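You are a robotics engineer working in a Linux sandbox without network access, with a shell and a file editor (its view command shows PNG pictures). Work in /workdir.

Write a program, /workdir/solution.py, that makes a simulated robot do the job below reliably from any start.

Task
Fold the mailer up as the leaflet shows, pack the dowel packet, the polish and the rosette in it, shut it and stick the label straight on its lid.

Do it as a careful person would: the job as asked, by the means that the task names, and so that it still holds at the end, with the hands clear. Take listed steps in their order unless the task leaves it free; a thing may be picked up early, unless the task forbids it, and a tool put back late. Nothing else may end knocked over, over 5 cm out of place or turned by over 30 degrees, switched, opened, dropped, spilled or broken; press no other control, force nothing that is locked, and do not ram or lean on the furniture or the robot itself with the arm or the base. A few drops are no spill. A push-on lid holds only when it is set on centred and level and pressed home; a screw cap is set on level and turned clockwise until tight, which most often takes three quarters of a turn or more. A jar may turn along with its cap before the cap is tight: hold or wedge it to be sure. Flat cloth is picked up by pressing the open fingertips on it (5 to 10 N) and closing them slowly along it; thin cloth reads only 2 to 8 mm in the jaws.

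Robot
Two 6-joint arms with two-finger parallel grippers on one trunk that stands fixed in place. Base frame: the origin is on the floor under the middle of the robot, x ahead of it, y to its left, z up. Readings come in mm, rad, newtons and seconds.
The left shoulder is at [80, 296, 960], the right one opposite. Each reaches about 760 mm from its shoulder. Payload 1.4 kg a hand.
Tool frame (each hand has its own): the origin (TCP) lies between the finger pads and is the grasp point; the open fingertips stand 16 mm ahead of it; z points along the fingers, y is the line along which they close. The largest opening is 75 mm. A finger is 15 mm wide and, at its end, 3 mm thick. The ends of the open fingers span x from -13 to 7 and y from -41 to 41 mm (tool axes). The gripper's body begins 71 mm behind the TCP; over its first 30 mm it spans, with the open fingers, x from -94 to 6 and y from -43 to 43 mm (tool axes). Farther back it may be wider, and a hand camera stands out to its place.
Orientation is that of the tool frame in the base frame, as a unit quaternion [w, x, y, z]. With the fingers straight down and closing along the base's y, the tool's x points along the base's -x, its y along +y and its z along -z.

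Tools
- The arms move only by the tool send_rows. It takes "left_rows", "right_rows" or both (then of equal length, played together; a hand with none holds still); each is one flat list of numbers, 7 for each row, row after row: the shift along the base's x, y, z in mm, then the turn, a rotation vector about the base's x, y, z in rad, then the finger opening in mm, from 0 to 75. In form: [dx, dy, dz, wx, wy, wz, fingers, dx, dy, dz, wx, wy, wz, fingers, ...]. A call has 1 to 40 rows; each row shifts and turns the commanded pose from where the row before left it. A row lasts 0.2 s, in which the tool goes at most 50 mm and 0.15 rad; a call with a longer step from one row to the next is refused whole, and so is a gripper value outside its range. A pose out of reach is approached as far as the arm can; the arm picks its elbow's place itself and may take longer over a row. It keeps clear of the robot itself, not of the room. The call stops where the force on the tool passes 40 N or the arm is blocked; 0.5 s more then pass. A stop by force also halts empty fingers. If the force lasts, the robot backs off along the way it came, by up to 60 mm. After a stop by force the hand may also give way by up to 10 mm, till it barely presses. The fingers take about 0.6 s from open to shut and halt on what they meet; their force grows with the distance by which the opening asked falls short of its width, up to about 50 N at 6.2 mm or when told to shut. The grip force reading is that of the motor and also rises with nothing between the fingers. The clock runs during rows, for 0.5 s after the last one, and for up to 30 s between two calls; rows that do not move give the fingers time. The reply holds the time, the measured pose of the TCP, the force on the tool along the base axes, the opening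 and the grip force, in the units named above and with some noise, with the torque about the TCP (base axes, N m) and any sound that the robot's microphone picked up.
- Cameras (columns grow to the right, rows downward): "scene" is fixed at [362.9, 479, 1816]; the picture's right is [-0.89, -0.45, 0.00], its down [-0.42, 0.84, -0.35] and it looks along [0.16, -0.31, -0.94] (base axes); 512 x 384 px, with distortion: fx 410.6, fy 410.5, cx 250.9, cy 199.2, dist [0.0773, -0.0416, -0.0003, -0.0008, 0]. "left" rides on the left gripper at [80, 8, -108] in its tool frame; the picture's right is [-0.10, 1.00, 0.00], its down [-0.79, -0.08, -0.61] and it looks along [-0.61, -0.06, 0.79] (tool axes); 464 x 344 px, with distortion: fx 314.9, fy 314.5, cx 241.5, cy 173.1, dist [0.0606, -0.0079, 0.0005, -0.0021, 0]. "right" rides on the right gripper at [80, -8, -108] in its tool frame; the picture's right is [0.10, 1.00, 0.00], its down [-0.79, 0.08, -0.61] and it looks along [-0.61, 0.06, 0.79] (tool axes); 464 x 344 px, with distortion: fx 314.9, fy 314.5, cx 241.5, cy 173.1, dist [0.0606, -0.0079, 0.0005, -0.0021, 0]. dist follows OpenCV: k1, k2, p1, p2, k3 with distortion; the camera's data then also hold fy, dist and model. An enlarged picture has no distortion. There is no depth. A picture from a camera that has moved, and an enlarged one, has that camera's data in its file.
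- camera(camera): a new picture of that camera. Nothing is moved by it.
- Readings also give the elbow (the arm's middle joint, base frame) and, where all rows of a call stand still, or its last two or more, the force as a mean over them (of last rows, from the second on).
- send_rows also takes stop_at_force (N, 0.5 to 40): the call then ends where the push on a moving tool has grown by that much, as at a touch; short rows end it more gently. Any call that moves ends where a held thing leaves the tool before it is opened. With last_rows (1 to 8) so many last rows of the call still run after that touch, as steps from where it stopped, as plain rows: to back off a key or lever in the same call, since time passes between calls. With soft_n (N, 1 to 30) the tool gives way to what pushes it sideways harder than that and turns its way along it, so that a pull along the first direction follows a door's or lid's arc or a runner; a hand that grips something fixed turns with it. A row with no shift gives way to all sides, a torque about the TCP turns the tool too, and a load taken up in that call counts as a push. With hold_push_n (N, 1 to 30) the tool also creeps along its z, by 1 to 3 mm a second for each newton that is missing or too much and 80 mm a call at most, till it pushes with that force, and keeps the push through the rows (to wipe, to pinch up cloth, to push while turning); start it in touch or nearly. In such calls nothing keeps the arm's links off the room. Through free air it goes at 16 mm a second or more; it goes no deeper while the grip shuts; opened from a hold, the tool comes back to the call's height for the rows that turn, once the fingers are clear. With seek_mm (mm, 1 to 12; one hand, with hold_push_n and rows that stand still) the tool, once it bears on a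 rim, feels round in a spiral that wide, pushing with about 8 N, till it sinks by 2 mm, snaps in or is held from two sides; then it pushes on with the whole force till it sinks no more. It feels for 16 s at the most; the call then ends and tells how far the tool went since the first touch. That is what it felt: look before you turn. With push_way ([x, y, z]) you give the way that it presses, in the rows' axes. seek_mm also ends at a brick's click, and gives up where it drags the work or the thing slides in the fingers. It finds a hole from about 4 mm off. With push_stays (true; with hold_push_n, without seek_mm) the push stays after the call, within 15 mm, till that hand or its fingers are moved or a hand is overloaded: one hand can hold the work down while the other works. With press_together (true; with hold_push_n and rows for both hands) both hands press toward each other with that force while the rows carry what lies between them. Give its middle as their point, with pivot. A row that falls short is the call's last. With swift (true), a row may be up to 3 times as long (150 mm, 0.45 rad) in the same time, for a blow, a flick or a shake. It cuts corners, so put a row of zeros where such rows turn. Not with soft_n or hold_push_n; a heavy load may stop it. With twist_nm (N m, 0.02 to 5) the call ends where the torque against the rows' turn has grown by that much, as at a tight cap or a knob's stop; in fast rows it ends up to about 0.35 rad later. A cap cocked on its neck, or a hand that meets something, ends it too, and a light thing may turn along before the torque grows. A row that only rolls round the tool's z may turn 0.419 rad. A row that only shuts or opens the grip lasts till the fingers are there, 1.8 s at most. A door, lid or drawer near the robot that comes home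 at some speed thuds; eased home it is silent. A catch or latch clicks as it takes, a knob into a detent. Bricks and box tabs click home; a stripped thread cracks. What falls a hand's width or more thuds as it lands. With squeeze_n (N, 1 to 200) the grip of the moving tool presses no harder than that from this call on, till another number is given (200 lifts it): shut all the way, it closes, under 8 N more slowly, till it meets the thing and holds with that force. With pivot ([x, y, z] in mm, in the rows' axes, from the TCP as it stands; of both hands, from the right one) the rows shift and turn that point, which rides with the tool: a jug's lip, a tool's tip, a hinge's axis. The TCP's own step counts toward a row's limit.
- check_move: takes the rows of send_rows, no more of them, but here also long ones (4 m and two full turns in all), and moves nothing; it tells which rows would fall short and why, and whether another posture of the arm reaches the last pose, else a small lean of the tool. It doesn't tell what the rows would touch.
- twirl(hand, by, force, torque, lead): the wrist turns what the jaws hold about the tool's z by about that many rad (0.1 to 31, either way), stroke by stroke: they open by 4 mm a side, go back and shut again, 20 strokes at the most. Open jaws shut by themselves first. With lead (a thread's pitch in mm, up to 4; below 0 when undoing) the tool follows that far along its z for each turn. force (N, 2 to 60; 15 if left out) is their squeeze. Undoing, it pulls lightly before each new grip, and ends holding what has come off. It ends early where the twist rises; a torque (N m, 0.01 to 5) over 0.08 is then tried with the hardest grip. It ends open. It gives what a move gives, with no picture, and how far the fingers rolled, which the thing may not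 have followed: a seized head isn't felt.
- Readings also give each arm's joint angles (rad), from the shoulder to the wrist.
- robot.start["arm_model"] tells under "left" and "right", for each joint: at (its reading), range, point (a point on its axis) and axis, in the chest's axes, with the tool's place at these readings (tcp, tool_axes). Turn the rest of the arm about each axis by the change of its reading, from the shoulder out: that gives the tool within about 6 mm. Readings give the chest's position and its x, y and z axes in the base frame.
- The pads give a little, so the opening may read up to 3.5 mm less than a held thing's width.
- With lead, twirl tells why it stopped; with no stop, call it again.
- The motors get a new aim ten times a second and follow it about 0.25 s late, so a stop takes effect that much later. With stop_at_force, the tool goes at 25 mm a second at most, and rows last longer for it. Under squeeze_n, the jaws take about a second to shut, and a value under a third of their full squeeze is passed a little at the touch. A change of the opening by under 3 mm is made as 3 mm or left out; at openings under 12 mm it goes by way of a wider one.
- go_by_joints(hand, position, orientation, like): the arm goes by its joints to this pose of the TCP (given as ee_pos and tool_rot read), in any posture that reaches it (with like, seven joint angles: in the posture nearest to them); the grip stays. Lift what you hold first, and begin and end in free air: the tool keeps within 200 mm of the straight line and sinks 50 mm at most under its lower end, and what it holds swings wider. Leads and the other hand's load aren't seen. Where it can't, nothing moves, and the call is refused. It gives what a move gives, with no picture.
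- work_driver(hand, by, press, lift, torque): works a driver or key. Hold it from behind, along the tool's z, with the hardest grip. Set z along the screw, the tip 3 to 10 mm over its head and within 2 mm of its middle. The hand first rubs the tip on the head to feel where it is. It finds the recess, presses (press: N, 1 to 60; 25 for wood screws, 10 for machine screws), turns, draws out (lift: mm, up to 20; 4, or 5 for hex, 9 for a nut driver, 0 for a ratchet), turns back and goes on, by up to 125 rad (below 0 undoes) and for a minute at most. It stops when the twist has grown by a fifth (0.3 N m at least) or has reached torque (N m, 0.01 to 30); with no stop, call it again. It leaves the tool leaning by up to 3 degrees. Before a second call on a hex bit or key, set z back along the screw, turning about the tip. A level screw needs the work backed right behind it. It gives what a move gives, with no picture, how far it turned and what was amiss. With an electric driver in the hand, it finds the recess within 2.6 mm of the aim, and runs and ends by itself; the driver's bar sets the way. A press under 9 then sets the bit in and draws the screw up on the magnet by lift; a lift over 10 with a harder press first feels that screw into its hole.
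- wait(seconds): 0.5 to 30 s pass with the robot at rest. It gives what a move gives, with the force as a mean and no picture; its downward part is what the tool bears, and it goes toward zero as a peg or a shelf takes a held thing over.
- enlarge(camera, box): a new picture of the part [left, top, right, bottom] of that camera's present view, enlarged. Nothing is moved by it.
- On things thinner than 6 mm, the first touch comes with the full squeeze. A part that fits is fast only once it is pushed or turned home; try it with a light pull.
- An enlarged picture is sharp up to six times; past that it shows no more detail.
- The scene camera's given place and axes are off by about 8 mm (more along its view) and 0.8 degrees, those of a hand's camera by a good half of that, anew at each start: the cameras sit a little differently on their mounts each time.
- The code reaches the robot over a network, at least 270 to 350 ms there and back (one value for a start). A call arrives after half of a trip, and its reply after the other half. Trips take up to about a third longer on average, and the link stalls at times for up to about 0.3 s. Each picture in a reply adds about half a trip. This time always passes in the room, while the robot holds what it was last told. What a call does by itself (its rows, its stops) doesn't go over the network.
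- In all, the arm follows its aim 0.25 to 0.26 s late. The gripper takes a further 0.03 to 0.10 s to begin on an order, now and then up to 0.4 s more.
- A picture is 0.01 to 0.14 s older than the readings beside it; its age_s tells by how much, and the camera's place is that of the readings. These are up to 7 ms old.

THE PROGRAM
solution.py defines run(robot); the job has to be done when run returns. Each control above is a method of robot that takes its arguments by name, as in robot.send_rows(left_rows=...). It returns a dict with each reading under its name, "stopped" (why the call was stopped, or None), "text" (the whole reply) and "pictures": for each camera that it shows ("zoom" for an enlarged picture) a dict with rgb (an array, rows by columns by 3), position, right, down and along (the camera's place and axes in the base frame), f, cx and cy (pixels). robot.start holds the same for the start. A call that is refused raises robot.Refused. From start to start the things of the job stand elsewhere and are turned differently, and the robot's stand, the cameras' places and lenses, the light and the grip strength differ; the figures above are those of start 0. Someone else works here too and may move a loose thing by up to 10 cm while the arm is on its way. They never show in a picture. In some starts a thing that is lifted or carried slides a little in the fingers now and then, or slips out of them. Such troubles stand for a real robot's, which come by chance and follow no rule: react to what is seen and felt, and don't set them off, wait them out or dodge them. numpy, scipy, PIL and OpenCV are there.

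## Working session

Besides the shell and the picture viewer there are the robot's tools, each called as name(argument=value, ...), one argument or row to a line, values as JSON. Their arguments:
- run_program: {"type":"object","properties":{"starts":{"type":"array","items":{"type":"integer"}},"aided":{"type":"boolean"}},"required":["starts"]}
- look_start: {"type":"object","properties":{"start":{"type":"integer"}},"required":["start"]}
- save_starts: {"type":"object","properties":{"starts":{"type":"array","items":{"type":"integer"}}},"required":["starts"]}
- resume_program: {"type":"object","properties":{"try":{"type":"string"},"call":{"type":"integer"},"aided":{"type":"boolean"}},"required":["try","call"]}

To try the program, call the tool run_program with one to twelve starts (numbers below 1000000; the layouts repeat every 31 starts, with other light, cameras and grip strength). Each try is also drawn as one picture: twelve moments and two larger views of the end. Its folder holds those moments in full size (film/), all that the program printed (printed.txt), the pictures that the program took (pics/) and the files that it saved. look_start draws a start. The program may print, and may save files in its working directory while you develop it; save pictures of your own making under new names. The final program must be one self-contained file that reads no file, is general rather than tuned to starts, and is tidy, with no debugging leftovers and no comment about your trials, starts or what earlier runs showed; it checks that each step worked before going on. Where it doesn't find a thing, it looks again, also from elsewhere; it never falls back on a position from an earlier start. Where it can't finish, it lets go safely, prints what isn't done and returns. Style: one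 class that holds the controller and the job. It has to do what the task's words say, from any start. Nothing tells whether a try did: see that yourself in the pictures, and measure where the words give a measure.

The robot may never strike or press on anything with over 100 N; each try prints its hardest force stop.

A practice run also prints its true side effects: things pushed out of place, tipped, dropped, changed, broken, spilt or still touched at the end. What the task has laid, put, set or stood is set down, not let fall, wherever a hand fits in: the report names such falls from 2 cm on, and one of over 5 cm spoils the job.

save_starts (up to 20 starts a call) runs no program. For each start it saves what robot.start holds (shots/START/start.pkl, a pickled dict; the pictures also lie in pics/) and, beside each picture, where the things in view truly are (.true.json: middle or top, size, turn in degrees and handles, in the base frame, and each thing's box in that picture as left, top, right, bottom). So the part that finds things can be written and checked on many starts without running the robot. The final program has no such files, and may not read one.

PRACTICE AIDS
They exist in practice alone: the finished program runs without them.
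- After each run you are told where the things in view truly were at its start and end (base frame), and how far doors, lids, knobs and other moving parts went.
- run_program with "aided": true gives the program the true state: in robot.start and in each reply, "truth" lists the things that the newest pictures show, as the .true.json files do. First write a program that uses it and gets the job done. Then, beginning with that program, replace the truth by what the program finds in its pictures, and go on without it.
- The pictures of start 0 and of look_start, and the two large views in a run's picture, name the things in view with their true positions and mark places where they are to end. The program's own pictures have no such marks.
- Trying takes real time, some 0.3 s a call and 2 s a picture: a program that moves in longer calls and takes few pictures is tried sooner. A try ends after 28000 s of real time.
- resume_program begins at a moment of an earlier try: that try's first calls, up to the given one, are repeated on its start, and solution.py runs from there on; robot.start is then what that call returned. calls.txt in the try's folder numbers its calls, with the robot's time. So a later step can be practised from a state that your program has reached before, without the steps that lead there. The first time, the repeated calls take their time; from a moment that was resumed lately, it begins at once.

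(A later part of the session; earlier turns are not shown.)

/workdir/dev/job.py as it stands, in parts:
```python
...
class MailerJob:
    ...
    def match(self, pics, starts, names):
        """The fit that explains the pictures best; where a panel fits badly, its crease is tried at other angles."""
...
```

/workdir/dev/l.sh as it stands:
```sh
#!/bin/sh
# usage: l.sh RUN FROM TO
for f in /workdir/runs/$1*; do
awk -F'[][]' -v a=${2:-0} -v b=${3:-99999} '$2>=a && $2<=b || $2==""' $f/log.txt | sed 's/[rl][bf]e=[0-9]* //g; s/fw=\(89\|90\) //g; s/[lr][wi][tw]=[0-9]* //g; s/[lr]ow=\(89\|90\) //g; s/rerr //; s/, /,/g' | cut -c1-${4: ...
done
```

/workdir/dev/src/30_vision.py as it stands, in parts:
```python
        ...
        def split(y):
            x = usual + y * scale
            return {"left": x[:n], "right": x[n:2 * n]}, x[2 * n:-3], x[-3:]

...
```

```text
truly, at the start (base frame, mm): mailer middle [453.0, 93.0, 741.0], turned -108.0 degrees; dowel packet middle [427.0, -198.0, 750.0], turned 113.0 degrees; mailer inside top [456.0, 92.0, 743.0], turned -108.0 degrees; polish middle [323.0, -365.0, 749.0], turned -75.0 degrees; rosette middle [418.0, -281.0, 749.0], turned 3.0 degrees; label middle [587.0, -159.0, 815.0], turned -59.0 degrees; mailer right front ear middle [346.0, 10.0, 741.0], turned to -0.0 degrees (shut 90.0, open 0.0); mailer front wall middle [378.0, 117.0, 741.0], turned to 0.0 degrees (shut 90.0, open 0.0); mailer right outer wall middle [416.0, -21.0, 741.0], turned to -0.0 degrees (shut 90.0, open 0.0); mailer right wall top middle [407.0, -49.0, 741.0], turned to -0.0 degrees (shut 90.0, open 0.0); mailer right inner wall middle [398.0, -77.0, 741.0], turned to 0.0 degrees (shut 90.0, open 0.0); mailer left front ear middle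 [413.0, 224.0, 741.0], turned to -0.0 degrees (shut 90.0, open 0.0); mailer right back ear middle [492.0, -37.0, 741.0], turned to 0.0 degrees (shut 90.0, open 0.0); mailer back wall middle [527.0, 70.0, 741.0], turned to -0.0 degrees (shut 90.0, open 0.0); mailer left outer wall middle [489.0, 208.0, 741.0], turned to -0.0 degrees (shut 90.0, open 0.0); label feeder middle [624.0, -137.0, 777.0], turned -59.0 degrees
truly, at the end (base frame, mm): mailer middle [408.0, 60.0, 741.0], turned -112.0 degrees; dowel packet middle [427.0, -198.0, 750.0], turned 113.0 degrees; mailer inside top [412.0, 58.0, 743.0], turned -112.0 degrees; polish middle [323.0, -365.0, 749.0], turned -75.0 degrees; rosette middle [418.0, -281.0, 749.0], turned 3.0 degrees; label middle [587.0, -159.0, 815.0], turned -59.0 degrees; hinge packet middle [455.0, 485.0, 749.0], turned -98.0 degrees; glide packet middle [500.0, 390.0, 750.0], turned -86.0 degrees
truly, parts that move: mailer right front ear turns from 90 (shut) to 0 (open) degrees: -0 at the start, -20 to 162.6 on the way, 89.4 at the end; mailer front wall turns from 90 (shut) to 0 (open) degrees: 0 at the start, 0 to 145.7 on the way, 90 at the end; mailer right outer wall turns from 90 (shut) to 0 (open) degrees: -0 at the start, -3.5 to 91.1 on the way, 89.5 at the end; mailer right wall top turns from 90 (shut) to 0 (open) degrees: -0 at the start, -0.2 to 137.2 on the way, 82.7 at the end; mailer right inner wall turns from 90 (shut) to 0 (open) degrees: 0 at the start, -1.6 to 108.9 on the way, 96.5 at the end; mailer left front ear turns from 90 (shut) to 0 (open) degrees: -0 at the start, -20 to 153.5 on the way, 87.2 at the end; mailer right back ear turns from 90 (shut) to 0 (open) degrees: 0 at the start, -12.1 to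 153.2 on the way, 89.4 at the end; mailer back wall turns from 90 (shut) to 0 (open) degrees: -0 at the start, -0.3 to 141.9 on the way, 88.6 at the end

start 53: the program ran to its end; ended at 2870 s after 820 calls; force stops 2, the hardest at 54 N; side effects: none; picture: runs/099_start53/film.png
truly, at the start (base frame, mm): mailer middle [505.0, 170.0, 741.0], turned 159.0 degrees; dowel packet middle [417.0, -260.0, 750.0], turned 87.0 degrees; mailer inside top [503.0, 166.0, 743.0], turned 159.0 degrees; polish middle [374.0, -143.0, 749.0], turned 79.0 degrees; rosette middle [642.0, -25.0, 749.0], turned 0.0 degrees; label middle [562.0, -177.0, 815.0], turned -99.0 degrees; mailer right back ear middle [372.0, 139.0, 741.0], turned to 0.0 degrees (shut 90.0, open 0.0); mailer right lid wing middle [354.0, 62.0, 741.0], turned to 0.0 degrees (shut 90.0, open 0.0); mailer right inner wall middle [338.0, 235.0, 741.0], turned to 0.0 degrees (shut 90.0, open 0.0); mailer right wall top middle [365.0, 224.0, 741.0], turned to -0.0 degrees (shut 90.0, open 0.0); mailer right outer wall middle [393.0, 213.0, 741.0], turned to -0.0 degrees (shut 90.0, open 0.0); mailer tuck flap middle [423.0, -42.0, 741.0], turned to -0.0 degrees (shut 90.0, open 0.0); mailer back wall middle [477.0, 97.0, 741.0], turned to -0.0 degrees (shut 90.0, open 0.0); mailer lid middle [449.0, 26.0, 741.0], turned to -0.0 degrees (shut 90.0, open 0.0); mailer right front ear middle [428.0, 282.0, 741.0], turned to -0.0 degrees (shut 90.0, open 0.0); mailer front wall middle [533.0, 243.0, 741.0], turned to 0.0 degrees (shut 90.0, open 0.0)
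truly, at the end (base frame, mm): mailer middle [452.0, 87.0, 741.0], turned -92.0 degrees; dowel packet middle [417.0, -260.0, 750.0], turned 87.0 degrees; mailer inside top [456.0, 86.0, 743.0], turned -92.0 degrees; polish middle [374.0, -143.0, 749.0], turned 79.0 degrees; rosette middle [642.0, -25.0, 749.0], turned 0.0 degrees; label middle [562.0, -177.0, 815.0], turned -99.0 degrees; hinge packet middle [505.0, 535.0, 749.0], turned -98.0 degrees; glide packet middle [550.0, 440.0, 750.0], turned -86.0 degrees
truly, parts that move: mailer right back ear turns from 90 (shut) to 0 (open) degrees: 0 at the start, -12.5 to 170.2 on the way, 91.6 at the end; mailer right lid wing turns from 90 (shut) to 0 (open) degrees: 0 at the start, 0 to 31.2 on the way, 31.2 at the end; mailer right inner wall turns from 90 (shut) to 0 (open) degrees: 0 at the start, -3.3 to 14.4 on the way, 0.6 at the end; mailer right wall top turns from 90 (shut) to 0 (open) degrees: -0 at the start, -3.2 to 135.1 on the way, 21.2 at the end; mailer right outer wall turns from 90 (shut) to 0 (open) degrees: -0 at the start, -2.2 to 92.4 on the way, 65.7 at the end; mailer tuck flap turns from 90 (shut) to 0 (open) degrees: -0 at the start, -0 to 4.6 on the way, 0.7 at the end; mailer back wall turns from 90 (shut) to 0 (open) degrees: -0 at the start, -0.2 to 142.1 on the way, 88.3 at the end; mailer lid turns from 90 (shut) to 0 (open) degrees: -0 at the start, -0 to 44.7 on the way, 0.1 at the end

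start 54: the program ran to its end; ended at 2167 s after 665 calls; force stops 0; side effects: none; picture: runs/099_start54/film.png
truly, at the start (base frame, mm): mailer middle [414.0, 219.0, 741.0], turned -105.0 degrees; dowel packet middle [478.0, -183.0, 750.0], turned -29.0 degrees; mailer inside top [418.0, 218.0, 743.0], turned -105.0 degrees; polish middle [430.0, -56.0, 749.0], turned 54.0 degrees; rosette middle [337.0, -178.0, 749.0], turned 22.0 degrees; label middle [542.0, -36.0, 815.0], turned -106.0 degrees; mailer right front ear middle [311.0, 130.0, 741.0], turned to -0.0 degrees (shut 90.0, open 0.0); mailer right outer wall middle [383.0, 103.0, 741.0], turned to -0.0 degrees (shut 90.0, open 0.0); mailer front wall middle [339.0, 239.0, 741.0], turned to 0.0 degrees (shut 90.0, open 0.0); mailer right wall top middle [375.0, 74.0, 741.0], turned to -0.0 degrees (shut 90.0, open 0.0); mailer right inner wall middle [367.0, 46.0, 741.0], turned to 0.0 degrees (shut 90.0, open 0.0); mailer right back ear middle [459.0, 91.0, 741.0], turned to 0.0 degrees (shut 90.0, open 0.0); mailer back wall middle [489.0, 199.0, 741.0], turned to -0.0 degrees (shut 90.0, open 0.0); mailer left front ear middle [369.0, 347.0, 741.0], turned to -0.0 degrees (shut 90.0, open 0.0); mailer left outer wall middle [445.0, 335.0, 741.0], turned to -0.0 degrees (shut 90.0, open 0.0); mailer right lid wing middle [537.0, 81.0, 741.0], turned to 0.0 degrees (shut 90.0, open 0.0)
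truly, at the end (base frame, mm): mailer middle [389.0, 223.0, 741.0], turned -85.0 degrees; dowel packet middle [478.0, -183.0, 750.0], turned -29.0 degrees; mailer inside top [393.0, 223.0, 743.0], turned -85.0 degrees; polish middle [430.0, -56.0, 749.0], turned 54.0 degrees; rosette middle [337.0, -178.0, 749.0], turned 22.0 degrees; label middle [542.0, -36.0, 815.0], turned -106.0 degrees; mailer left lid wing middle [421.0, 327.0, 844.0], turned to 0.0 degrees (shut 90.0, open 0.0); mailer left wall top middle [381.0, 313.0, 795.0], turned to 83.0 degrees (shut 90.0, open 0.0); mailer left front ear middle [352.0, 310.0, 767.0], turned to 89.4 degrees (shut 90.0, open 0.0); mailer left outer wall middle [381.0, 316.0, 768.0], turned to 89.5 degrees (shut 90.0, open 0.0); hinge packet middle [455.0, 635.0, 749.0], turned -98.0 degrees; mailer left inner wall middle [382.0, 309.0, 770.0], turned to 96.1 degrees (shut 90.0, open 0.0); glide packet middle [500.0, 540.0, 750.0], turned -86.0 degrees; mailer tuck flap middle [413.0, 225.0, 914.0], turned to 1.0 degrees (shut 90.0, open 0.0); mailer front wall middle [337.0, 219.0, 768.0], turned to 88.2 degrees (shut 90.0, open 0.0); mailer lid middle [430.0, 227.0, 843.0], turned to 14.8 degrees (shut 90.0, open 0.0)
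truly, parts that move: mailer right front ear turns from 90 (shut) to 0 (open) degrees: -0 at the start, -7.5 to 167.6 on the way, 86.7 at the end; mailer right outer wall turns from 90 (shut) to 0 (open) degrees: -0 at the start, -0.1 to 91.2 on the way, 33.9 at the end; mailer front wall turns from 90 (shut) to 0 (open) degrees: 0 at the start, 0 to 146.2 on the way, 88.2 at the end; mailer right wall top turns from 90 (shut) to 0 (open) degrees: -0 at the start, -9.9 to 133.8 on the way, 16.8 at the end; mailer right inner wall turns from 90 (shut) to 0 (open) degrees: 0 at the start, -1.6 to 16.5 on the way, 3.4 at the end; mailer right back ear turns from 90 (shut) to 0 (open) degrees: 0 at the start, -18.4 to 166.7 on the way, 94.2 at the end; mailer back wall turns from 90 (shut) to 0 (open) degrees: -0 at the start, -0 to 144.8 on the way, 88.6 at the end; mailer left front ear turns from 90 (shut) to 0 (open) degrees: -0 at the start, -21.5 to 149.2 on the way, 89.4 at the end

start 57: the program ran to its end; ended at 1330 s after 407 calls; force stops 0; side effects: none; picture: runs/099_start57/film.png
truly, at the start (base frame, mm): mailer middle [460.0, 131.0, 741.0], turned -45.0 degrees; dowel packet middle [472.0, -109.0, 750.0], turned 81.0 degrees; mailer inside top [462.0, 134.0, 743.0], turned -45.0 degrees; polish middle [390.0, -149.0, 749.0], turned 88.0 degrees; rosette middle [388.0, -258.0, 749.0], turned -92.0 degrees; label middle [576.0, -131.0, 815.0], turned -60.0 degrees; mailer left front ear middle [326.0, 156.0, 741.0], turned to -0.0 degrees (shut 90.0, open 0.0); mailer front wall middle [404.0, 76.0, 741.0], turned to 0.0 degrees (shut 90.0, open 0.0); mailer left outer wall middle [375.0, 216.0, 741.0], turned to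 -0.0 degrees (shut 90.0, open 0.0); mailer left wall top middle [354.0, 237.0, 741.0], turned to -0.0 degrees (shut 90.0, open 0.0); mailer left inner wall middle [333.0, 257.0, 741.0], turned to -0.0 degrees (shut 90.0, open 0.0); mailer right front ear middle [485.0, -3.0, 741.0], turned to -0.0 degrees (shut 90.0, open 0.0); mailer left back ear middle [434.0, 264.0, 741.0], turned to 0.0 degrees (shut 90.0, open 0.0); mailer back wall middle [515.0, 186.0, 741.0], turned to -0.0 degrees (shut 90.0, open 0.0); mailer right outer wall middle [544.0, 46.0, 741.0], turned to -0.0 degrees (shut 90.0, open 0.0); mailer right wall top middle [565.0, 25.0, 741.0], turned to -0.0 degrees (shut 90.0, open 0.0)
truly, at the end (base frame, mm): mailer middle [519.0, 111.0, 742.0], turned -8.0 degrees; dowel packet middle [472.0, -109.0, 750.0], turned 81.0 degrees; mailer inside top [520.0, 115.0, 743.0], turned -8.0 degrees; polish middle [390.0, -149.0, 749.0], turned 88.0 degrees; rosette middle [388.0, -258.0, 749.0], turned -92.0 degrees; label middle [576.0, -131.0, 815.0], turned -60.0 degrees; mailer left lid wing middle [439.0, 271.0, 774.0], turned to -0.1 degrees (shut 90.0, open 0.0); mailer tuck flap middle [548.0, 319.0, 811.0], turned to 0.2 degrees (shut 90.0, open 0.0); mailer lid middle [539.0, 257.0, 774.0], turned to 22.2 degrees (shut 90.0, open 0.0); mailer left back ear middle [419.0, 202.0, 745.0], turned to 0.1 degrees (shut 90.0, open 0.0); mailer back wall middle [530.0, 188.0, 745.0], turned to 8.0 degrees (shut 90.0, open 0.0); glide packet middle [550.0, 440.0, 750.0], turned -86.0 degrees; mailer right lid wing middle [640.0, 244.0, 774.0], turned to -0.1 degrees (shut 90.0, open 0.0); mailer left outer wall middle [401.0, 127.0, 742.0], turned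 to 0.0 degrees (shut 90.0, open 0.0); mailer left wall top middle [371.0, 131.0, 742.0], turned to -0.2 degrees (shut 90.0, open 0.0); mailer left inner wall middle [342.0, 135.0, 741.0], turned to 0.2 degrees (shut 90.0, open 0.0)
truly, parts that move: mailer left front ear turns from 90 (shut) to 0 (open) degrees: -0 at the start, -0 to -0 on the way, 0 at the end; mailer front wall turns from 90 (shut) to 0 (open) degrees: 0 at the start, 0 to 21.6 on the way, 6.9 at the end; mailer left outer wall turns from 90 (shut) to 0 (open) degrees: -0 at the start, -2.1 to 1 on the way, 0 at the end; mailer left wall top turns from 90 (shut) to 0 (open) degrees: -0 at the start, -0.9 to 1.1 on the way, -0.2 at the end; mailer left inner wall turns from 90 (shut) to 0 (open) degrees: -0 at the start, -0 to 2.1 on the way, 0.2 at the end; mailer right front ear turns from 90 (shut) to 0 (open) degrees: -0 at the start, -0 to -0 on the way, -0 at the end; mailer left back ear turns from 90 (shut) to 0 (open) degrees: 0 at the start, -0.1 to 0.1 on the way, 0.1 at the end; mailer back wall turns from 90 (shut) to 0 (open) degrees: -0 at the start, -2.4 to 28.7 on the way, 8 at the end

start 59: the program ran to its end; ended at 2806 s after 831 calls; force stops 0; side effects: sp mailer front is still touched; picture: runs/099_start59/film.png
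truly, at the start (base frame, mm): mailer middle [395.0, 268.0, 741.0], turned -82.0 degrees; dowel packet middle [395.0, -216.0, 750.0], turned -124.0 degrees; mailer inside top [399.0, 268.0, 743.0], turned -82.0 degrees; polish middle [432.0, -56.0, 749.0], turned -132.0 degrees; rosette middle [511.0, 61.0, 749.0], turned -125.0 degrees; label middle [633.0, 67.0, 815.0], turned -63.0 degrees; mailer front wall middle [318.0, 257.0, 741.0], turned to 0.0 degrees (shut 90.0, open 0.0); mailer left front ear middle [304.0, 369.0, 741.0], turned to -0.0 degrees (shut 90.0, open 0.0); mailer right front ear middle [334.0, 146.0, 741.0], turned to -0.0 degrees (shut 90.0, open 0.0); mailer right inner wall middle [419.0, 91.0, 741.0], turned to 0.0 degrees (shut 90.0, open 0.0); mailer left outer wall middle [378.0, 387.0, 741.0], turned to -0.0 degrees (shut 90.0, open 0.0); mailer right outer wall middle [411.0, 149.0, 741.0], turned to -0.0 degrees (shut 90.0, open 0.0); mailer right wall top middle [415.0, 119.0, 741.0], turned to -0.0 degrees (shut 90.0, open 0.0); mailer back wall middle [472.0, 278.0, 741.0], turned to -0.0 degrees (shut 90.0, open 0.0); mailer left wall top middle [374.0, 416.0, 741.0], turned to -0.0 degrees (shut 90.0, open 0.0); mailer left inner wall middle [371.0, 445.0, 741.0], turned to 0.0 degrees (shut 90.0, open 0.0)
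truly, at the end (base frame, mm): mailer middle [440.0, 237.0, 742.0], turned -77.0 degrees; dowel packet middle [395.0, -216.0, 750.0], turned -124.0 degrees; mailer inside top [443.0, 238.0, 743.0], turned -77.0 degrees; polish middle [494.0, -114.0, 749.0], turned -135.0 degrees; rosette middle [511.0, 61.0, 749.0], turned -125.0 degrees; label middle [633.0, 67.0, 815.0], turned -63.0 degrees; mailer front wall middle [390.0, 225.0, 768.0], turned to 90.3 degrees (shut 90.0, open 0.0); mailer left front ear middle [391.0, 318.0, 767.0], turned to 89.4 degrees (shut 90.0, open 0.0); mailer left wall top middle [420.0, 325.0, 795.0], turned to 81.6 degrees (shut 90.0, open 0.0); mailer left inner wall middle [420.0, 321.0, 770.0], turned to 97.5 degrees (shut 90.0, open 0.0); mailer left outer wall middle [419.0, 328.0, 769.0], turned to 89.5 degrees (shut 90.0, open 0.0); mailer lid middle [477.0, 246.0, 842.0], turned to 18.2 degrees (shut 90.0, open 0.0); mailer back wall middle [490.0, 249.0, 768.0], turned to 88.8 degrees (shut 90.0, open 0.0); mailer left lid wing middle [454.0, 344.0, 843.0], turned to 0.0 degrees (shut 90.0, open 0.0); mailer right front ear middle [432.0, 140.0, 767.0], turned to 82.5 degrees (shut 90.0, open 0.0); mailer tuck flap middle [457.0, 241.0, 912.0], turned to 0.3 degrees (shut 90.0, open 0.0)
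truly, parts that move: mailer front wall turns from 90 (shut) to 0 (open) degrees: 0 at the start, 0 to 140.5 on the way, 90.3 at the end; mailer left front ear turns from 90 (shut) to 0 (open) degrees: -0 at the start, -8.4 to 151.6 on the way, 89.4 at the end; mailer right front ear turns from 90 (shut) to 0 (open) degrees: -0 at the start, -0.9 to 156.9 on the way, 82.5 at the end; mailer right inner wall turns from 90 (shut) to 0 (open) degrees: 0 at the start, -0.7 to 14 on the way, 1.5 at the end; mailer left outer wall turns from 90 (shut) to 0 (open) degrees: -0 at the start, -11.8 to 91.6 on the way, 89.5 at the end; mailer right outer wall turns from 90 (shut) to 0 (open) degrees: -0 at the start, -1.3 to 91.5 on the way, 13.9 at the end; mailer right wall top turns from 90 (shut) to 0 (open) degrees: -0 at the start, -0.3 to 138.5 on the way, 78.3 at the end; mailer back wall turns from 90 (shut) to 0 (open) degrees: -0 at the start, -0 to 146.2 on the way, 88.8 at the end

start 60: the program ran to its end; ended at 1121 s after 346 calls; force stops 0; side effects: none; picture: runs/099_start60/film.png
truly, at the start (base frame, mm): mailer middle [415.0, 227.0, 741.0], turned -104.0 degrees; dowel packet middle [345.0, -182.0, 750.0], turned -23.0 degrees; mailer inside top [418.0, 226.0, 743.0], turned -104.0 degrees; polish middle [383.0, -37.0, 749.0], turned 154.0 degrees; rosette middle [463.0, -198.0, 749.0], turned 46.0 degrees; label middle [503.0, -5.0, 815.0], turned -106.0 degrees; mailer right front ear middle [314.0, 136.0, 741.0], turned to -0.0 degrees (shut 90.0, open 0.0); mailer right outer wall middle [386.0, 111.0, 741.0], turned to -0.0 degrees (shut 90.0, open 0.0); mailer right wall top middle [379.0, 82.0, 741.0], turned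 to -0.0 degrees (shut 90.0, open 0.0); mailer right inner wall middle [372.0, 53.0, 741.0], turned to 0.0 degrees (shut 90.0, open 0.0); mailer front wall middle [339.0, 246.0, 741.0], turned to 0.0 degrees (shut 90.0, open 0.0); mailer right back ear middle [462.0, 100.0, 741.0], turned to 0.0 degrees (shut 90.0, open 0.0); mailer back wall middle [491.0, 209.0, 741.0], turned to -0.0 degrees (shut 90.0, open 0.0); mailer left front ear middle [367.0, 354.0, 741.0], turned to -0.0 degrees (shut 90.0, open 0.0); mailer right lid wing middle [541.0, 92.0, 741.0], turned to 0.0 degrees (shut 90.0, open 0.0); label feeder middle [544.0, -17.0, 777.0], turned -106.0 degrees
truly, at the end (base frame, mm): mailer middle [456.0, 161.0, 742.0], turned -3.0 degrees; dowel packet middle [345.0, -182.0, 750.0], turned -23.0 degrees; mailer inside top [456.0, 165.0, 743.0], turned -3.0 degrees; polish middle [383.0, -37.0, 749.0], turned 154.0 degrees; rosette middle [463.0, -198.0, 749.0], turned 46.0 degrees; label middle [503.0, -5.0, 815.0], turned -106.0 degrees; mailer left lid wing middle [361.0, 313.0, 776.0], turned to 0.1 degrees (shut 90.0, open 0.0); mailer left back ear middle [347.0, 242.0, 746.0], turned to 1.0 degrees (shut 90.0, open 0.0); mailer lid middle [462.0, 308.0, 775.0], turned to 21.6 degrees (shut 90.0, open 0.0); mailer tuck flap middle [465.0, 370.0, 812.0], turned to 0.2 degrees (shut 90.0, open 0.0); mailer left outer wall middle [336.0, 166.0, 741.0], turned to -0.0 degrees (shut 90.0, open 0.0); mailer left wall top middle [306.0, 168.0, 742.0], turned to 0.5 degrees (shut 90.0, open 0.0); mailer left inner wall middle [277.0, 169.0, 742.0], turned to -0.0 degrees (shut 90.0, open 0.0); mailer back wall middle [459.0, 239.0, 746.0], turned to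 9.0 degrees (shut 90.0, open 0.0); mailer left front ear middle [340.0, 90.0, 749.0], turned to 1.3 degrees (shut 90.0, open 0.0); mailer right lid wing middle [563.0, 304.0, 776.0], turned to -0.0 degrees (shut 90.0, open 0.0)
truly, parts that move: mailer right front ear turns from 90 (shut) to 0 (open) degrees: -0 at the start, -0 to -0 on the way, 0 at the end; mailer right outer wall turns from 90 (shut) to 0 (open) degrees: -0 at the start, -0 to 0.5 on the way, 0.4 at the end; mailer right wall top turns from 90 (shut) to 0 (open) degrees: -0 at the start, -0 to 0.1 on the way, -0 at the end; mailer right inner wall turns from 90 (shut) to 0 (open) degrees: 0 at the start, 0 to 0 on the way, 0 at the end; mailer front wall turns from 90 (shut) to 0 (open) degrees: 0 at the start, -0.1 to 38.2 on the way, 15 at the end; mailer right back ear turns from 90 (shut) to 0 (open) degrees: 0 at the start, 0 to 0.2 on the way, 0.2 at the end; mailer back wall turns from 90 (shut) to 0 (open) degrees: -0 at the start, -0 to 15.1 on the way, 9 at the end; mailer left front ear turns from 90 (shut) to 0 (open) degrees: -0 at the start, -0 to 5.3 on the way, 1.3 at the end

start 62: the program ran to its end; ended at 1012 s after 319 calls; force stops 0; side effects: none; picture: runs/099_start62/film.png
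truly, at the start (base frame, mm): mailer middle [441.0, 272.0, 741.0], turned -89.0 degrees; dowel packet middle [528.0, -150.0, 750.0], turned -178.0 degrees; mailer inside top [445.0, 272.0, 743.0], turned -89.0 degrees; polish middle [403.0, -51.0, 749.0], turned 80.0 degrees; rosette middle [433.0, -177.0, 749.0], turned 154.0 degrees; label middle [571.0, 46.0, 815.0], turned -120.0 degrees; mailer front wall middle [364.0, 270.0, 741.0], turned to 0.0 degrees (shut 90.0, open 0.0); mailer right front ear middle [367.0, 158.0, 741.0], turned to -0.0 degrees (shut 90.0, open 0.0); mailer left front ear middle [363.0, 383.0, 741.0], turned to -0.0 degrees (shut 90.0, open 0.0); mailer right outer wall middle [443.0, 152.0, 741.0], turned to -0.0 degrees (shut 90.0, open 0.0); mailer right wall top middle [444.0, 122.0, 741.0], turned to 0.0 degrees (shut 90.0, open 0.0); mailer left outer wall middle [440.0, 392.0, 741.0], turned to -0.0 degrees (shut 90.0, open 0.0); mailer right inner wall middle [444.0, 93.0, 741.0], turned to 0.0 degrees (shut 90.0, open 0.0); mailer back wall middle [520.0, 273.0, 741.0], turned to -0.0 degrees (shut 90.0, open 0.0); mailer left wall top middle [439.0, 421.0, 741.0], turned to -0.0 degrees (shut 90.0, open 0.0); mailer right back ear middle [520.0, 161.0, 741.0], turned to 0.0 degrees (shut 90.0, open 0.0)
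truly, at the end (base frame, mm): mailer middle [494.0, 214.0, 742.0], turned 19.0 degrees; dowel packet middle [528.0, -150.0, 750.0], turned -178.0 degrees; mailer inside top [492.0, 217.0, 743.0], turned 19.0 degrees; polish middle [403.0, -51.0, 749.0], turned 80.0 degrees; rosette middle [433.0, -177.0, 749.0], turned 154.0 degrees; label middle [571.0, 46.0, 815.0], turned -120.0 degrees; mailer tuck flap middle [428.0, 405.0, 825.0], turned to 0.3 degrees (shut 90.0, open 0.0); mailer lid middle [447.0, 350.0, 783.0], turned to 22.9 degrees (shut 90.0, open 0.0); mailer right lid wing middle [542.0, 383.0, 783.0], turned to 0.0 degrees (shut 90.0, open 0.0); mailer left lid wing middle [351.0, 317.0, 783.0], turned to 0.0 degrees (shut 90.0, open 0.0); mailer back wall middle [469.0, 287.0, 747.0], turned to 12.9 degrees (shut 90.0, open 0.0); mailer right back ear middle [575.0, 322.0, 747.0], turned to 0.1 degrees (shut 90.0, open 0.0); mailer left back ear middle [363.0, 249.0, 747.0], turned to 0.1 degrees (shut 90.0, open 0.0); mailer right outer wall middle [607.0, 253.0, 742.0], turned to 0.0 degrees (shut 90.0, open 0.0); mailer left outer wall middle [380.0, 175.0, 742.0], turned to -0.0 degrees (shut 90.0, open 0.0); mailer right wall top middle [635.0, 262.0, 742.0], turned to 0.0 degrees (shut 90.0, open 0.0)
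truly, parts that move: mailer front wall turns from 90 (shut) to 0 (open) degrees: 0 at the start, 0 to 57.5 on the way, 23 at the end; mailer right front ear turns from 90 (shut) to 0 (open) degrees: -0 at the start, -0 to -0 on the way, 0 at the end; mailer left front ear turns from 90 (shut) to 0 (open) degrees: -0 at the start, -0 to 0.1 on the way, 0.1 at the end; mailer right outer wall turns from 90 (shut) to 0 (open) degrees: -0 at the start, -0 to 0.1 on the way, 0 at the end; mailer right wall top turns from 90 (shut) to 0 (open) degrees: 0 at the start, 0 to 0 on the way, 0 at the end; mailer left outer wall turns from 90 (shut) to 0 (open) degrees: -0 at the start, -0.1 to 1.4 on the way, -0 at the end; mailer right inner wall turns from 90 (shut) to 0 (open) degrees: 0 at the start, 0 to 0 on the way, -0 at the end; mailer back wall turns from 90 (shut) to 0 (open) degrees: -0 at the start, -0.4 to 41.8 on the way, 12.9 at the end

start 63: the program ran to its end; ended at 1035 s after 327 calls; force stops 0; side effects: none; picture: runs/099_start63/film.png
truly, at the start (base frame, mm): mailer middle [379.0, 299.0, 741.0], turned -122.0 degrees; dowel packet middle [489.0, -181.0, 750.0], turned 116.0 degrees; mailer inside top [382.0, 297.0, 743.0], turned -122.0 degrees; polish middle [289.0, 29.0, 749.0], turned 120.0 degrees; rosette middle [411.0, 48.0, 749.0], turned 44.0 degrees; label middle [530.0, -8.0, 815.0], turned -70.0 degrees; mailer right outer wall middle [316.0, 197.0, 741.0], turned to -0.0 degrees (shut 90.0, open 0.0); mailer right wall top middle [300.0, 172.0, 741.0], turned to -0.0 degrees (shut 90.0, open 0.0); mailer right back ear middle [385.0, 164.0, 741.0], turned to 0.0 degrees (shut 90.0, open 0.0); mailer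 right inner wall middle [285.0, 147.0, 741.0], turned to 0.0 degrees (shut 90.0, open 0.0); mailer front wall middle [313.0, 340.0, 741.0], turned to 0.0 degrees (shut 90.0, open 0.0); mailer back wall middle [445.0, 258.0, 741.0], turned to -0.0 degrees (shut 90.0, open 0.0); mailer right lid wing middle [458.0, 132.0, 741.0], turned to 0.0 degrees (shut 90.0, open 0.0); mailer lid middle [510.0, 218.0, 741.0], turned to -0.0 degrees (shut 90.0, open 0.0); mailer left outer wall middle [442.0, 401.0, 741.0], turned to -0.0 degrees (shut 90.0, open 0.0); mailer left front ear middle [373.0, 435.0, 741.0], turned to -0.0 degrees (shut 90.0, open 0.0)
truly, at the end (base frame, mm): mailer middle [460.0, 206.0, 742.0], turned 5.0 degrees; dowel packet middle [489.0, -181.0, 750.0], turned 116.0 degrees; mailer inside top [459.0, 210.0, 743.0], turned 5.0 degrees; polish middle [289.0, 29.0, 749.0], turned 120.0 degrees; rosette middle [411.0, 48.0, 749.0], turned 44.0 degrees; label middle [530.0, -8.0, 815.0], turned -70.0 degrees; mailer tuck flap middle [440.0, 419.0, 800.0], turned to -0.1 degrees (shut 90.0, open 0.0); mailer left lid wing middle [345.0, 346.0, 767.0], turned to -0.0 degrees (shut 90.0, open 0.0); mailer lid middle [446.0, 355.0, 767.0], turned to 24.7 degrees (shut 90.0, open 0.0); mailer left back ear middle [341.0, 272.0, 743.0], turned to 0.2 degrees (shut 90.0, open 0.0); mailer back wall middle [452.0, 284.0, 743.0], turned to 2.6 degrees (shut 90.0, open 0.0); mailer right lid wing middle [547.0, 364.0, 767.0], turned to 0.1 degrees (shut 90.0, open 0.0); glide packet middle [500.0, 590.0, 750.0], turned -86.0 degrees; mailer left outer wall middle [340.0, 195.0, 742.0], turned to 0.0 degrees (shut 90.0, open 0.0); mailer left wall top middle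 [310.0, 192.0, 742.0], turned to -0.2 degrees (shut 90.0, open 0.0); mailer left inner wall middle [282.0, 190.0, 741.0], turned to 0.2 degrees (shut 90.0, open 0.0)
truly, parts that move: mailer right outer wall turns from 90 (shut) to 0 (open) degrees: -0 at the start, -0 to 0.9 on the way, 0.1 at the end; mailer right wall top turns from 90 (shut) to 0 (open) degrees: -0 at the start, -0.1 to -0 on the way, -0.1 at the end; mailer right back ear turns from 90 (shut) to 0 (open) degrees: 0 at the start, 0 to 0.1 on the way, 0.1 at the end; mailer right inner wall turns from 90 (shut) to 0 (open) degrees: 0 at the start, 0 to 0 on the way, -0 at the end; mailer front wall turns from 90 (shut) to 0 (open) degrees: 0 at the start, 0 to 55.5 on the way, 21 at the end; mailer back wall turns from 90 (shut) to 0 (open) degrees: -0 at the start, -0.2 to 15 on the way, 2.6 at the end; mailer right lid wing turns from 90 (shut) to 0 (open) degrees: 0 at the start, 0 to 0.1 on the way, 0.1 at the end; mailer lid turns from 90 (shut) to 0 (open) degrees: -0 at the start, -0.1 to 61.7 on the way, 24.7 at the end

start 64: the program ran to its end; ended at 998 s after 296 calls; force stops 0; side effects: none; picture: runs/099_start64/film.png
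truly, at the start (base frame, mm): mailer middle [449.0, 173.0, 741.0], turned 31.0 degrees; dowel packet middle [486.0, -127.0, 750.0], turned 36.0 degrees; mailer inside top [447.0, 177.0, 743.0], turned 31.0 degrees; polish middle [577.0, -267.0, 749.0], turned -97.0 degrees; rosette middle [497.0, -211.0, 749.0], turned 157.0 degrees; label middle [596.0, -130.0, 815.0], turned -75.0 degrees; mailer left wall top middle [321.0, 96.0, 741.0], turned to -0.0 degrees (shut 90.0, open 0.0); mailer left outer wall middle [347.0, 111.0, 741.0], turned to -0.0 degrees (shut 90.0, open 0.0); mailer left inner wall middle [296.0, 81.0, 741.0], turned to -0.0 degrees (shut 90.0, open 0.0); mailer left front ear middle [393.0, 50.0, 741.0], turned to -0.0 degrees (shut 90.0, open 0.0); mailer left back ear middle [314.0, 181.0, 741.0], turned to 0.0 degrees (shut 90.0, open 0.0); mailer front wall middle [490.0, 107.0, 741.0], turned to 0.0 degrees (shut 90.0, open 0.0); mailer left lid wing middle [282.0, 254.0, 741.0], turned to 0.0 degrees (shut 90.0, open 0.0); mailer back wall middle [409.0, 240.0, 741.0], turned to -0.0 degrees (shut 90.0, open 0.0); mailer lid middle [369.0, 305.0, 741.0], turned to -0.0 degrees (shut 90.0, open 0.0); mailer right outer wall middle [552.0, 236.0, 741.0], turned to -0.0 degrees (shut 90.0, open 0.0)
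truly, at the end (base frame, mm): mailer middle [520.0, 185.0, 741.0], turned 3.0 degrees; dowel packet middle [486.0, -127.0, 750.0], turned 36.0 degrees; mailer inside top [520.0, 189.0, 743.0], turned 3.0 degrees; polish middle [577.0, -267.0, 749.0], turned -97.0 degrees; rosette middle [497.0, -211.0, 749.0], turned 157.0 degrees; label middle [596.0, -130.0, 815.0], turned -75.0 degrees; hinge packet middle [505.0, 535.0, 749.0], turned -98.0 degrees; mailer left lid wing middle [417.0, 226.0, 844.0], turned to -0.1 degrees (shut 90.0, open 0.0); mailer left back ear middle [405.0, 237.0, 766.0], turned to -8.8 degrees (shut 90.0, open 0.0); glide packet middle [550.0, 440.0, 750.0], turned -86.0 degrees
truly, parts that move: mailer left wall top turns from 90 (shut) to 0 (open) degrees: -0 at the start, -0.5 to 2.9 on the way, -0.3 at the end; mailer left outer wall turns from 90 (shut) to 0 (open) degrees: -0 at the start, -2.4 to 2.5 on the way, 0 at the end; mailer left inner wall turns from 90 (shut) to 0 (open) degrees: -0 at the start, -0 to 3.1 on the way, 0.3 at the end; mailer left front ear turns from 90 (shut) to 0 (open) degrees: -0 at the start, -14.1 to 159.8 on the way, 89.2 at the end; mailer left back ear turns from 90 (shut) to 0 (open) degrees: 0 at the start, -22.7 to 0 on the way, -8.8 at the end; mailer front wall turns from 90 (shut) to 0 (open) degrees: 0 at the start, 0 to 143.2 on the way, 78 at the end; mailer left lid wing turns from 90 (shut) to 0 (open) degrees: 0 at the start, -0.1 to 8.8 on the way, -0.1 at the end; mailer back wall turns from 90 (shut) to 0 (open) degrees: -0 at the start, -0 to 146.2 on the way, 84.2 at the end
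```

```bash
cd /workdir/dev; cat > s.py <<'E'
# one-line-per-try summary: s.py RUN [starts]
import sys,glob,re
for d in sorted(glob.glob(f'/workdir/runs/{sys.argv[1]}_start*')):
    if sys.argv[2:] and d.split('start')[1] not in sys.argv[2:]: continue
    L=open(d+'/log.txt').read().split('\n');o=[]
    for l in L:
        m=re.match(r'\[(\d+)\] (.*)',l)
        if m:
            n,t=m.groups()
            if t.startswith('MARK') and 'done' not in t: o.append(''.join(w[0] for w in t[5:].split(' t ')[0].split() if w!='the').replace('r','@',t.startswith('MARK reloc'))+':'+n)
            if t.startswith('FAILURE'): o.append(f'<{n} {t[8:50]}>')
            if t.startswith('target') and not t.endswith('None'): o.append('~')
        elif re.match(r'\w[\w.]*(Error|Failure)',l): o.append('END '+l[:70])
    print(d.split('start')[1],' '.join(o).replace('~ ','~'))
E
python3 s.py 099
```

```text
36 Sfb:57 ll:90 ~@:114 tub:138 rbw:169 rfw:205 tilfe:235 ~@:255 tilbe:283 tirbe:311 tirfe:336 sbwu:356 sfwu:376 llow:396 ~~@:427 clow:465 lrow:488 crow:526 rlow:578 rrow:615 rlow:642 ~@:657 ~@:672 ~@:687 ~@:702 ~@:714 ~@:729 rlow:769 <780 the right hand missed its hold ['fold_once> END TimeoutError: quorum END TimeoutError: quorum
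37 Sfb:55 ~~@:96 ll:125 tub:149 rbw:188 rbw:231 rbw:267 rbw:303 rbw:339 END TimeoutError: tries raise the back wall
41 Sfb:57 ll:94 tub:122 ~~~~@:235 ~@:258 ~@:280 rbw:317 ~@:335 rbw:371 rbw:396 rbw:426 rbw:457 END TimeoutError: tries raise the back wall
51 Sfb:55 ~~@:106 ll:144 tub:170 rbw:199 rfw:231 rfw:256 ~@:272 tilfe:296 tilfe:319 tirbe:342 tirfe:367 ~~@:399 tilbe:426 sbwu:446 llow:467 llow:492 clow:530 lrow:554 lrow:576 crow:613 rlow:662 rrow:711 ~@:727 ~@:741 ~@:755 END IndexError: index 0 is out of bounds for axis 0 with size 0
53 Sfb:55 ll:88 tub:115 rbw:147 ~~@:174 rfw:206 tilbe:229 tilfe:255 tirfe:283 ~@:296 tirbe:322 sbwu:342 llb:363 sbwu:384 llow:421 clow:455 clow:494 lrow:529 crow:566 rlow:600 ~@:613 ~@:625 ~@:638 ~@:654 rrow:673 ~@:684 @:685 ~@:696 @:697 ~@:710 rrow:740 crow:760 crow:780 crow:801 crow:819 END TimeoutError: tries crease the right outer wall
54 Sfb:53 ~@:78 ll:115 tub:142 rbw:176 rfw:205 ~@:222 tilbe:246 tilfe:271 tirbe:299 tirfe:326 sbwu:345 sfwu:362 llb:384 sbwu:404 llow:434 clow:470 lrow:505 ~@:525 crow:560 rlow:597 rrow:652 <654 the mailer offers no hold by which to slid> <656 the mailer offers no hold by which to slid> <658 the mailer offers no hold by which to slid> <660 the mailer offers no hold by which to slid> <662 the mailer offers no hold by which to slid> <664 the mailer offers no hold by which to slid> END job.Failure: the mailer offers no hold by which to slide it
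57 Sfb:56 ~@:85 ll:119 tub:142 ~~~@:204 ~@:230 rbw:266 rbw:302 rbw:334 rbw:370 rbw:406 END TimeoutError: tries raise the back wall
59 Sfb:54 ~@:77 ll:111 tub:134 ~@:159 rbw:196 rbw:229 ~@:239 rfw:272 rfw:302 tilfe:330 ~@:347 tilbe:369 ~@:382 tirbe:406 tirfe:435 sbwu:455 sfwu:472 llow:514 tilbe:538 sbwu:561 clow:598 lrow:623 ~@:644 crow:667 ~@:681 llb:708 sbwu:731 crow:769 rlow:807 ~@:822 ~END TimeoutError: quorum
60 Sfb:56 ~~@:104 ll:135 tub:167 rbw:204 rbw:239 rbw:271 rbw:307 rbw:345 END TimeoutError: tries raise the back wall
62 Sfb:56 ~~@:100 ll:130 tub:156 rbw:190 rbw:223 rbw:255 rbw:286 rbw:318 END TimeoutError: tries raise the back wall
63 Sfb:55 ~~@:101 ll:133 tub:158 rbw:190 rbw:222 rbw:255 rbw:290 rbw:326 END TimeoutError: tries raise the back wall
64 Sfb:56 ll:86 tub:110 rbw:142 rbw:169 ~@:183 rfw:220 <229 the mailer has been moved ['fold_once', 'c> rfw:261 tilfe:292 END IndexError: index 0 is out of bounds for axis 0 with size 0
```

```bash
cd /workdir/dev; ./l.sh 099_start37 148 232 150 | grep -v "unmoved\|MARK done\| match \|refine" | sed 's/plan \[.*extra//; s/ F \[.*//'; for n in 57 60 62 63; do ./l.sh 099_start$n 140 270 170 | grep "peek\|seen\|plan [lr]\|fold " | head -9; done
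```

```text
[149] seen [521.9,154.0,11.3] fw=21 l=17 | true bw=0 low=0 l=15 t=1 (([513.0,155.0,743.0],11.0),([514.0,151.0,742.0],11.0)) 2.7
[149] MARK tip up the blank t 499.1
[149] fold raise the back wall 8.3
[149] plan left (0.0,-64,(45,45),0,-1) 8.3 [-129.6,-29.4,7.0] [0.5,0.4,-0.8] [-0.9,0.2,-0.5] 0.0 13.1
[156] STOPPED stopped in row 8 (right hand): the arm was blocked (hand on something outside); the commanded pose is now the measured one
[159] hold r tipM [-134.7,-34.6,0.3] err [-5.1,-5.2,-6.7] 1.5
[164] [0,17,0]  [0. 0. 0.] l tipM [-66.1,236.5,26.1] err [-2.1,-0.4,-1.4] 0.7
[165] [2,26,7]  [0.2 0.1 0.3] l tipM [-63.9,221.7,72.2] err [0.1,1.1,-3.5] 0.3
[166] [3,35,17]  [0.2 0.2 1. ] l tipM [-63.6,190.4,118.7] err [0.4,2.7,-1.7] 0.4
[167] [3,35,27]  [ 0.2 -0.2  1.1] l tipM [-63.6,164.5,144.6] err [0.4,1.2,1.1] 0.5
[168] [3,35,38]  [ 0.2 -0.6  0.7] l tipM [-63.6,133.9,162.6] err [0.4,0.9,0.0] 0.3
[169] [3,35,50]  [ 0.2 -0.8  0.7] l tipM [-63.5,98.4,175.0] err [0.5,0.3,-0.8] 0.4
[170] STOPPED stopped in row 7 (right hand): the force on the tool passed its limit at 40 N (the readings are from after the stop); the commanded pose
[171] [3,35,62]  [ 0.1 -0.8  0.8] l tipM [-64.2,60.5,183.2] err [0.0,0.2,-0.1] 0.1
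[172] [3,35,75]  [ 0.2 -1.2  0.4] l tipM [-66.9,16.9,179.3] err [-2.9,-3.0,0.7] 1.4
[173] [0,33,88]  [ 0.5 -0.6  0.5] l tipM [-63.3,0.4,143.5] err [0.7,-0.7,0.6] 0.9
[174] [31,102]  [ 0.4 -0.5  0.5] l tipM [-64.2,-5.4,107.2] err [-0.2,0.5,0.7] 0.9
[175] [27,115]  [ 0.4 -0.7  0.2] l tipM [-63.7,0.8,72.5] err [0.3,1.0,-1.5] 0.3
[176] [25,129]  [ 0.4 -0.8  0.5] l tipM [-64.7,-5.1,54.5] err [-0.7,0.3,-1.5] 0.4
[177] [25,144]  [ 0.4 -0.7  0.7] l tipM [-64.8,-15.5,38.9] err [-0.8,1.5,-1.8] 0.2
[178] [25,158]  [ 0.5 -0.9  0.9] l tipM [-64.3,-22.5,20.3] err [-0.3,2.1,-2.2] 0.1
[179] [25,158]  [ 0.5 -1.2  1.1] l tipM [-63.7,-22.5,19.7] err [0.3,2.1,-2.9] 0.3
[180] peek fw=21 row=0 low=0 l=29 | in ([514.0,154.0,743.0],11.0)
[188] seen [521.8,152.7,10.5] fw=22 l=25 | true row=0 l=23 t=0 (([514.0,154.0,743.0],11.0),([514.0,150.0,742.0],11.0)) 3.4
[188] MARK raise the back wall t 615.7
[188] fold raise the back wall 8.9
[188] plan left (1.5,30,(45,45),15,-1) 8.9 [-127.4,-7.4,4.3] [0.4,0.4,-0.8] [-0.5,-0.6,-0.6] 0.0 12.6
[195] STOPPED stopped in row 8 (right hand): the arm was blocked (hand on something outside); the commanded pose is now the measured one
[199] STOPPED stopped in row 9 (right hand): the arm was blocked (hand on something outside); the commanded pose is now the measured one
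[204] hold r tipM [-130.0,-10.7,0.5] err [-2.6,-3.3,-3.8] 0.8
[208] [0,26,0]  [0. 0. 0.] l tipM [29.3,230.6,46.9] err [-0.7,-0.1,-1.8] 0.4
[209] [2,36,7]  [-0.   0.1  0.3] l tipM [30.5,205.5,96.8] err [0.5,0.5,-0.3] 0.5
[210] [3,47,17]  [-0.1  0.   0.3] l tipM [29.2,163.2,135.2] err [-0.8,-0.7,-0.9] 0.6
[211] [3,47,27]  [-0.   0.2  0.5] l tipM [30.6,135.5,156.6] err [0.6,-2.0,2.3] 0.8
[212] [3,47,38]  [-0.1  0.4  0.3] l tipM [27.6,103.7,168.2] err [-2.4,-2.4,0.1] 1.0
[213] [3,47,50]  [0.1 0.8 0.3] l tipM [30.2,72.6,176.6] err [0.2,1.8,1.0] 0.4
[214] [3,47,62]  [ 0.3  0.3 -0. ] l tipM [28.2,33.1,173.6] err [-1.8,-0.2,-2.1] 0.5
[215] [3,47,75]  [0.4 0.4 0.2] l tipM [31.2,-3.7,166.6] err [1.2,0.7,-0.4] 0.4
[216] [0,45,88]  [0.2 0.4 0.3] l tipM [30.3,-14.3,130.7] err [0.3,0.5,-0.7] 0.2
[217] [42,102]  [0.2 0.4 0.4] l tipM [29.3,-12.7,96.0] err [-0.7,1.5,-1.8] 0.3
[218] [38,115]  [0.2 0.2 0.5] l tipM [28.7,-1.9,66.7] err [-1.3,1.5,-3.4] 0.7
[219] [35,129]  [0.3 0.1 0.9] l tipM [29.0,-6.3,50.6] err [-1.0,0.6,-2.8] 0.5
[220] [35,144]  [0.2 0.2 1.3] l tipM [29.5,-15.5,37.0] err [-0.5,2.4,-0.5] 0.3
[221] [35,158]  [ 0.4 -0.3  1.1] l tipM [29.4,-22.0,16.8] err [-0.6,2.7,-2.2] 0.5
[222] [35,158]  [ 0.5 -0.7  1.2] l tipM [30.9,-21.3,17.1] err [0.9,3.4,-1.9] 0.7
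[223] peek fw=21 row=0 | in ([514.0,154.0,743.0],11.0)
[231] seen [521.7,152.5,10.4] fw=22 l=25 | true l=23 t=0 (([514.0,154.0,743.0],11.0),([514.0,150.0,742.0],11.0)) 2.6
[231] MARK raise the back wall t 742.1
[231] fold raise the back wall 8.6
[231] plan left (1.5,64,(45,20),15,-1) 8.6 [-128.8,-8.5,6.0] [0.7,0.0,-0.7] [-0.6,0.4,-0.7] 0.0 15.0
  File "/workdir/dev/wrap.py",line 88,in go_on
    s.persist(step);s.mark('STEP '+name)
    ~~~~~~~~~^^^^^^
  File "/workdir/dev/job.py",line 2658,in persist
    if not step():
           ~~~~^^
  File "/workdir/dev/job.py",line 2511,in fold_once
    self.begin(name)
    ~~~~~~~~~~^^^^^^
  File "/workdir/dev/wrap.py",line 97,in begin
                                          ^^^^^^^^^^^^^^^^^^^^^^^^^^^^^^^^^
TimeoutError: tries raise the back wall

[142] seen [484.2,104.1,0.3] fw=4 l=12 | true low=0 bw=-1 lw=0 l=11 t=0 rw=0 (([483.0,101.0,744.0],0.0),([483.0,97.0,742.0],0.0)) 2.7
[142] fold tip up the blank None
[165] seen [467.6,102.7,-5.6] fw=4 l=17 | true lw=0 t=0 (([467.0,100.0,743.0],-6.0),([467.0,96.0,742.0],-6.0)) 0.2
[183] seen [402.5,161.7,-63.4] fw=7 l=11 | true lw=0 (([404.0,157.0,743.0],-63.0),([401.0,155.0,742.0],-63.0)) 0.5
[204] seen [333.8,196.1,-151.9] fw=8 l=7 | true fw=6 (([333.0,185.0,743.0],-152.0),([331.0,189.0,742.0],-152.0)) 0.7
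[204] fold raise the back wall None
[230] seen [519.8,126.7,-5.2] fw=8 l=17 | true lw=0 (([520.0,124.0,743.0],-5.0),([519.0,120.0,742.0],-5.0)) 0.2
[230] fold raise the back wall 4.7
[230] plan left (3.5,30,(45,45),35,-1) 4.7 [-175.0,-20.0,4.4] [0.2,-0.1,-1.0] [-0.5,-0.9,-0.0] 36.0 16.9
[159] peek fw=38 bw=13 lw=0 l=33 t=1 | in ([443.0,177.0,804.0],14.0)
[167] seen [439.3,202.4,13.9] fw=15 bw=1 l=16 | true bw=0 lw=0 l=15 t=1 (([436.0,206.0,743.0],14.0),([437.0,202.0,742.0],14.0)) 5.1
[167] fold raise the back wall 1.4
[167] plan left (1.5,30,(45,45),15,-1) 1.4 [-129.6,-29.4,7.0] [0.5,0.4,-0.8] [-0.9,0.2,-0.5] 0.0 13.8
[194] peek fw=13 bw=6 | in ([447.0,187.0,743.0],6.0)
[204] seen [449.5,184.1,5.8] fw=14 bw=7 l=19 | true bw=6 lw=0 l=18 t=1 (([447.0,187.0,743.0],6.0),([447.0,183.0,742.0],6.0)) 6.3
[204] fold raise the back wall 2.5
[204] plan left (1.5,30,(45,20),15,-1) 2.5 [-129.6,-29.4,7.0] [0.5,0.4,-0.8] [-0.9,0.2,-0.5] 0.0 14.4
[231] peek row=0 fw=13 bw=7 | in ([452.0,176.0,743.0],2.0)
[148] peek fw=57 low=0 bw=11 l=31 t=1 | in ([500.0,195.0,790.0],20.0)
[156] seen [491.2,215.7,19.7] fw=23 l=15 | true low=0 bw=0 l=14 t=1 (([490.0,218.0,743.0],20.0),([491.0,215.0,742.0],20.0)) 1.7
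[156] fold raise the back wall 8.3
[156] plan left (0.0,-64,(45,45),0,-1) 8.3 [-129.6,-29.4,7.0] [0.5,0.4,-0.8] [-0.9,0.2,-0.5] 0.0 12.6
[182] peek fw=23 bw=10 l=17 | in ([491.0,217.0,743.0],19.0)
[190] seen [492.4,214.1,19.0] fw=26 bw=10 l=18 | true bw=9 l=16 t=0 (([492.0,217.0,743.0],19.0),([493.0,213.0,742.0],19.0)) 2.4
[190] fold raise the back wall 9.4
[190] plan left (0.0,-64,(45,45),0,-1) 9.4 [-129.6,-29.4,7.0] [0.5,0.4,-0.8] [-0.9,0.2,-0.5] 0.0 12.6
[215] peek fw=23 bw=12 l=23 | in ([492.0,217.0,743.0],19.0)
[150] peek fw=55 bw=12 l=33 low=1 t=2 | in ([455.0,200.0,789.0],11.0)
[158] seen [461.9,214.7,12.3] fw=22 l=15 | true bw=0 rw=0 l=15 low=0 t=1 (([450.0,226.0,743.0],12.0),([451.0,222.0,742.0],12.0)) 2.8
[158] fold raise the back wall 0.6
[158] plan left (1.5,30,(45,20),15,-1) 0.6 [-129.6,-29.4,7.0] [0.5,0.4,-0.8] [-0.9,0.2,-0.5] 0.0 13.0
[182] peek row=0 fw=20 bw=2 | in ([459.0,211.0,743.0],6.0)
[190] seen [470.2,199.5,5.7] fw=23 l=26 | true bw=2 rw=0 l=23 t=0 (([459.0,211.0,743.0],6.0),([459.0,207.0,742.0],6.0)) 2.7
[190] fold raise the back wall 3.3
[190] plan left (1.5,-64,(45,45),15,-1) 3.3 [-179.3,-30.4,4.1] [0.1,0.2,-1.0] [0.8,0.6,0.2] 0.0 15.0
[214] peek row=0 fw=20 bw=2 l=27 | in ([459.0,211.0,743.0],5.0)
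```

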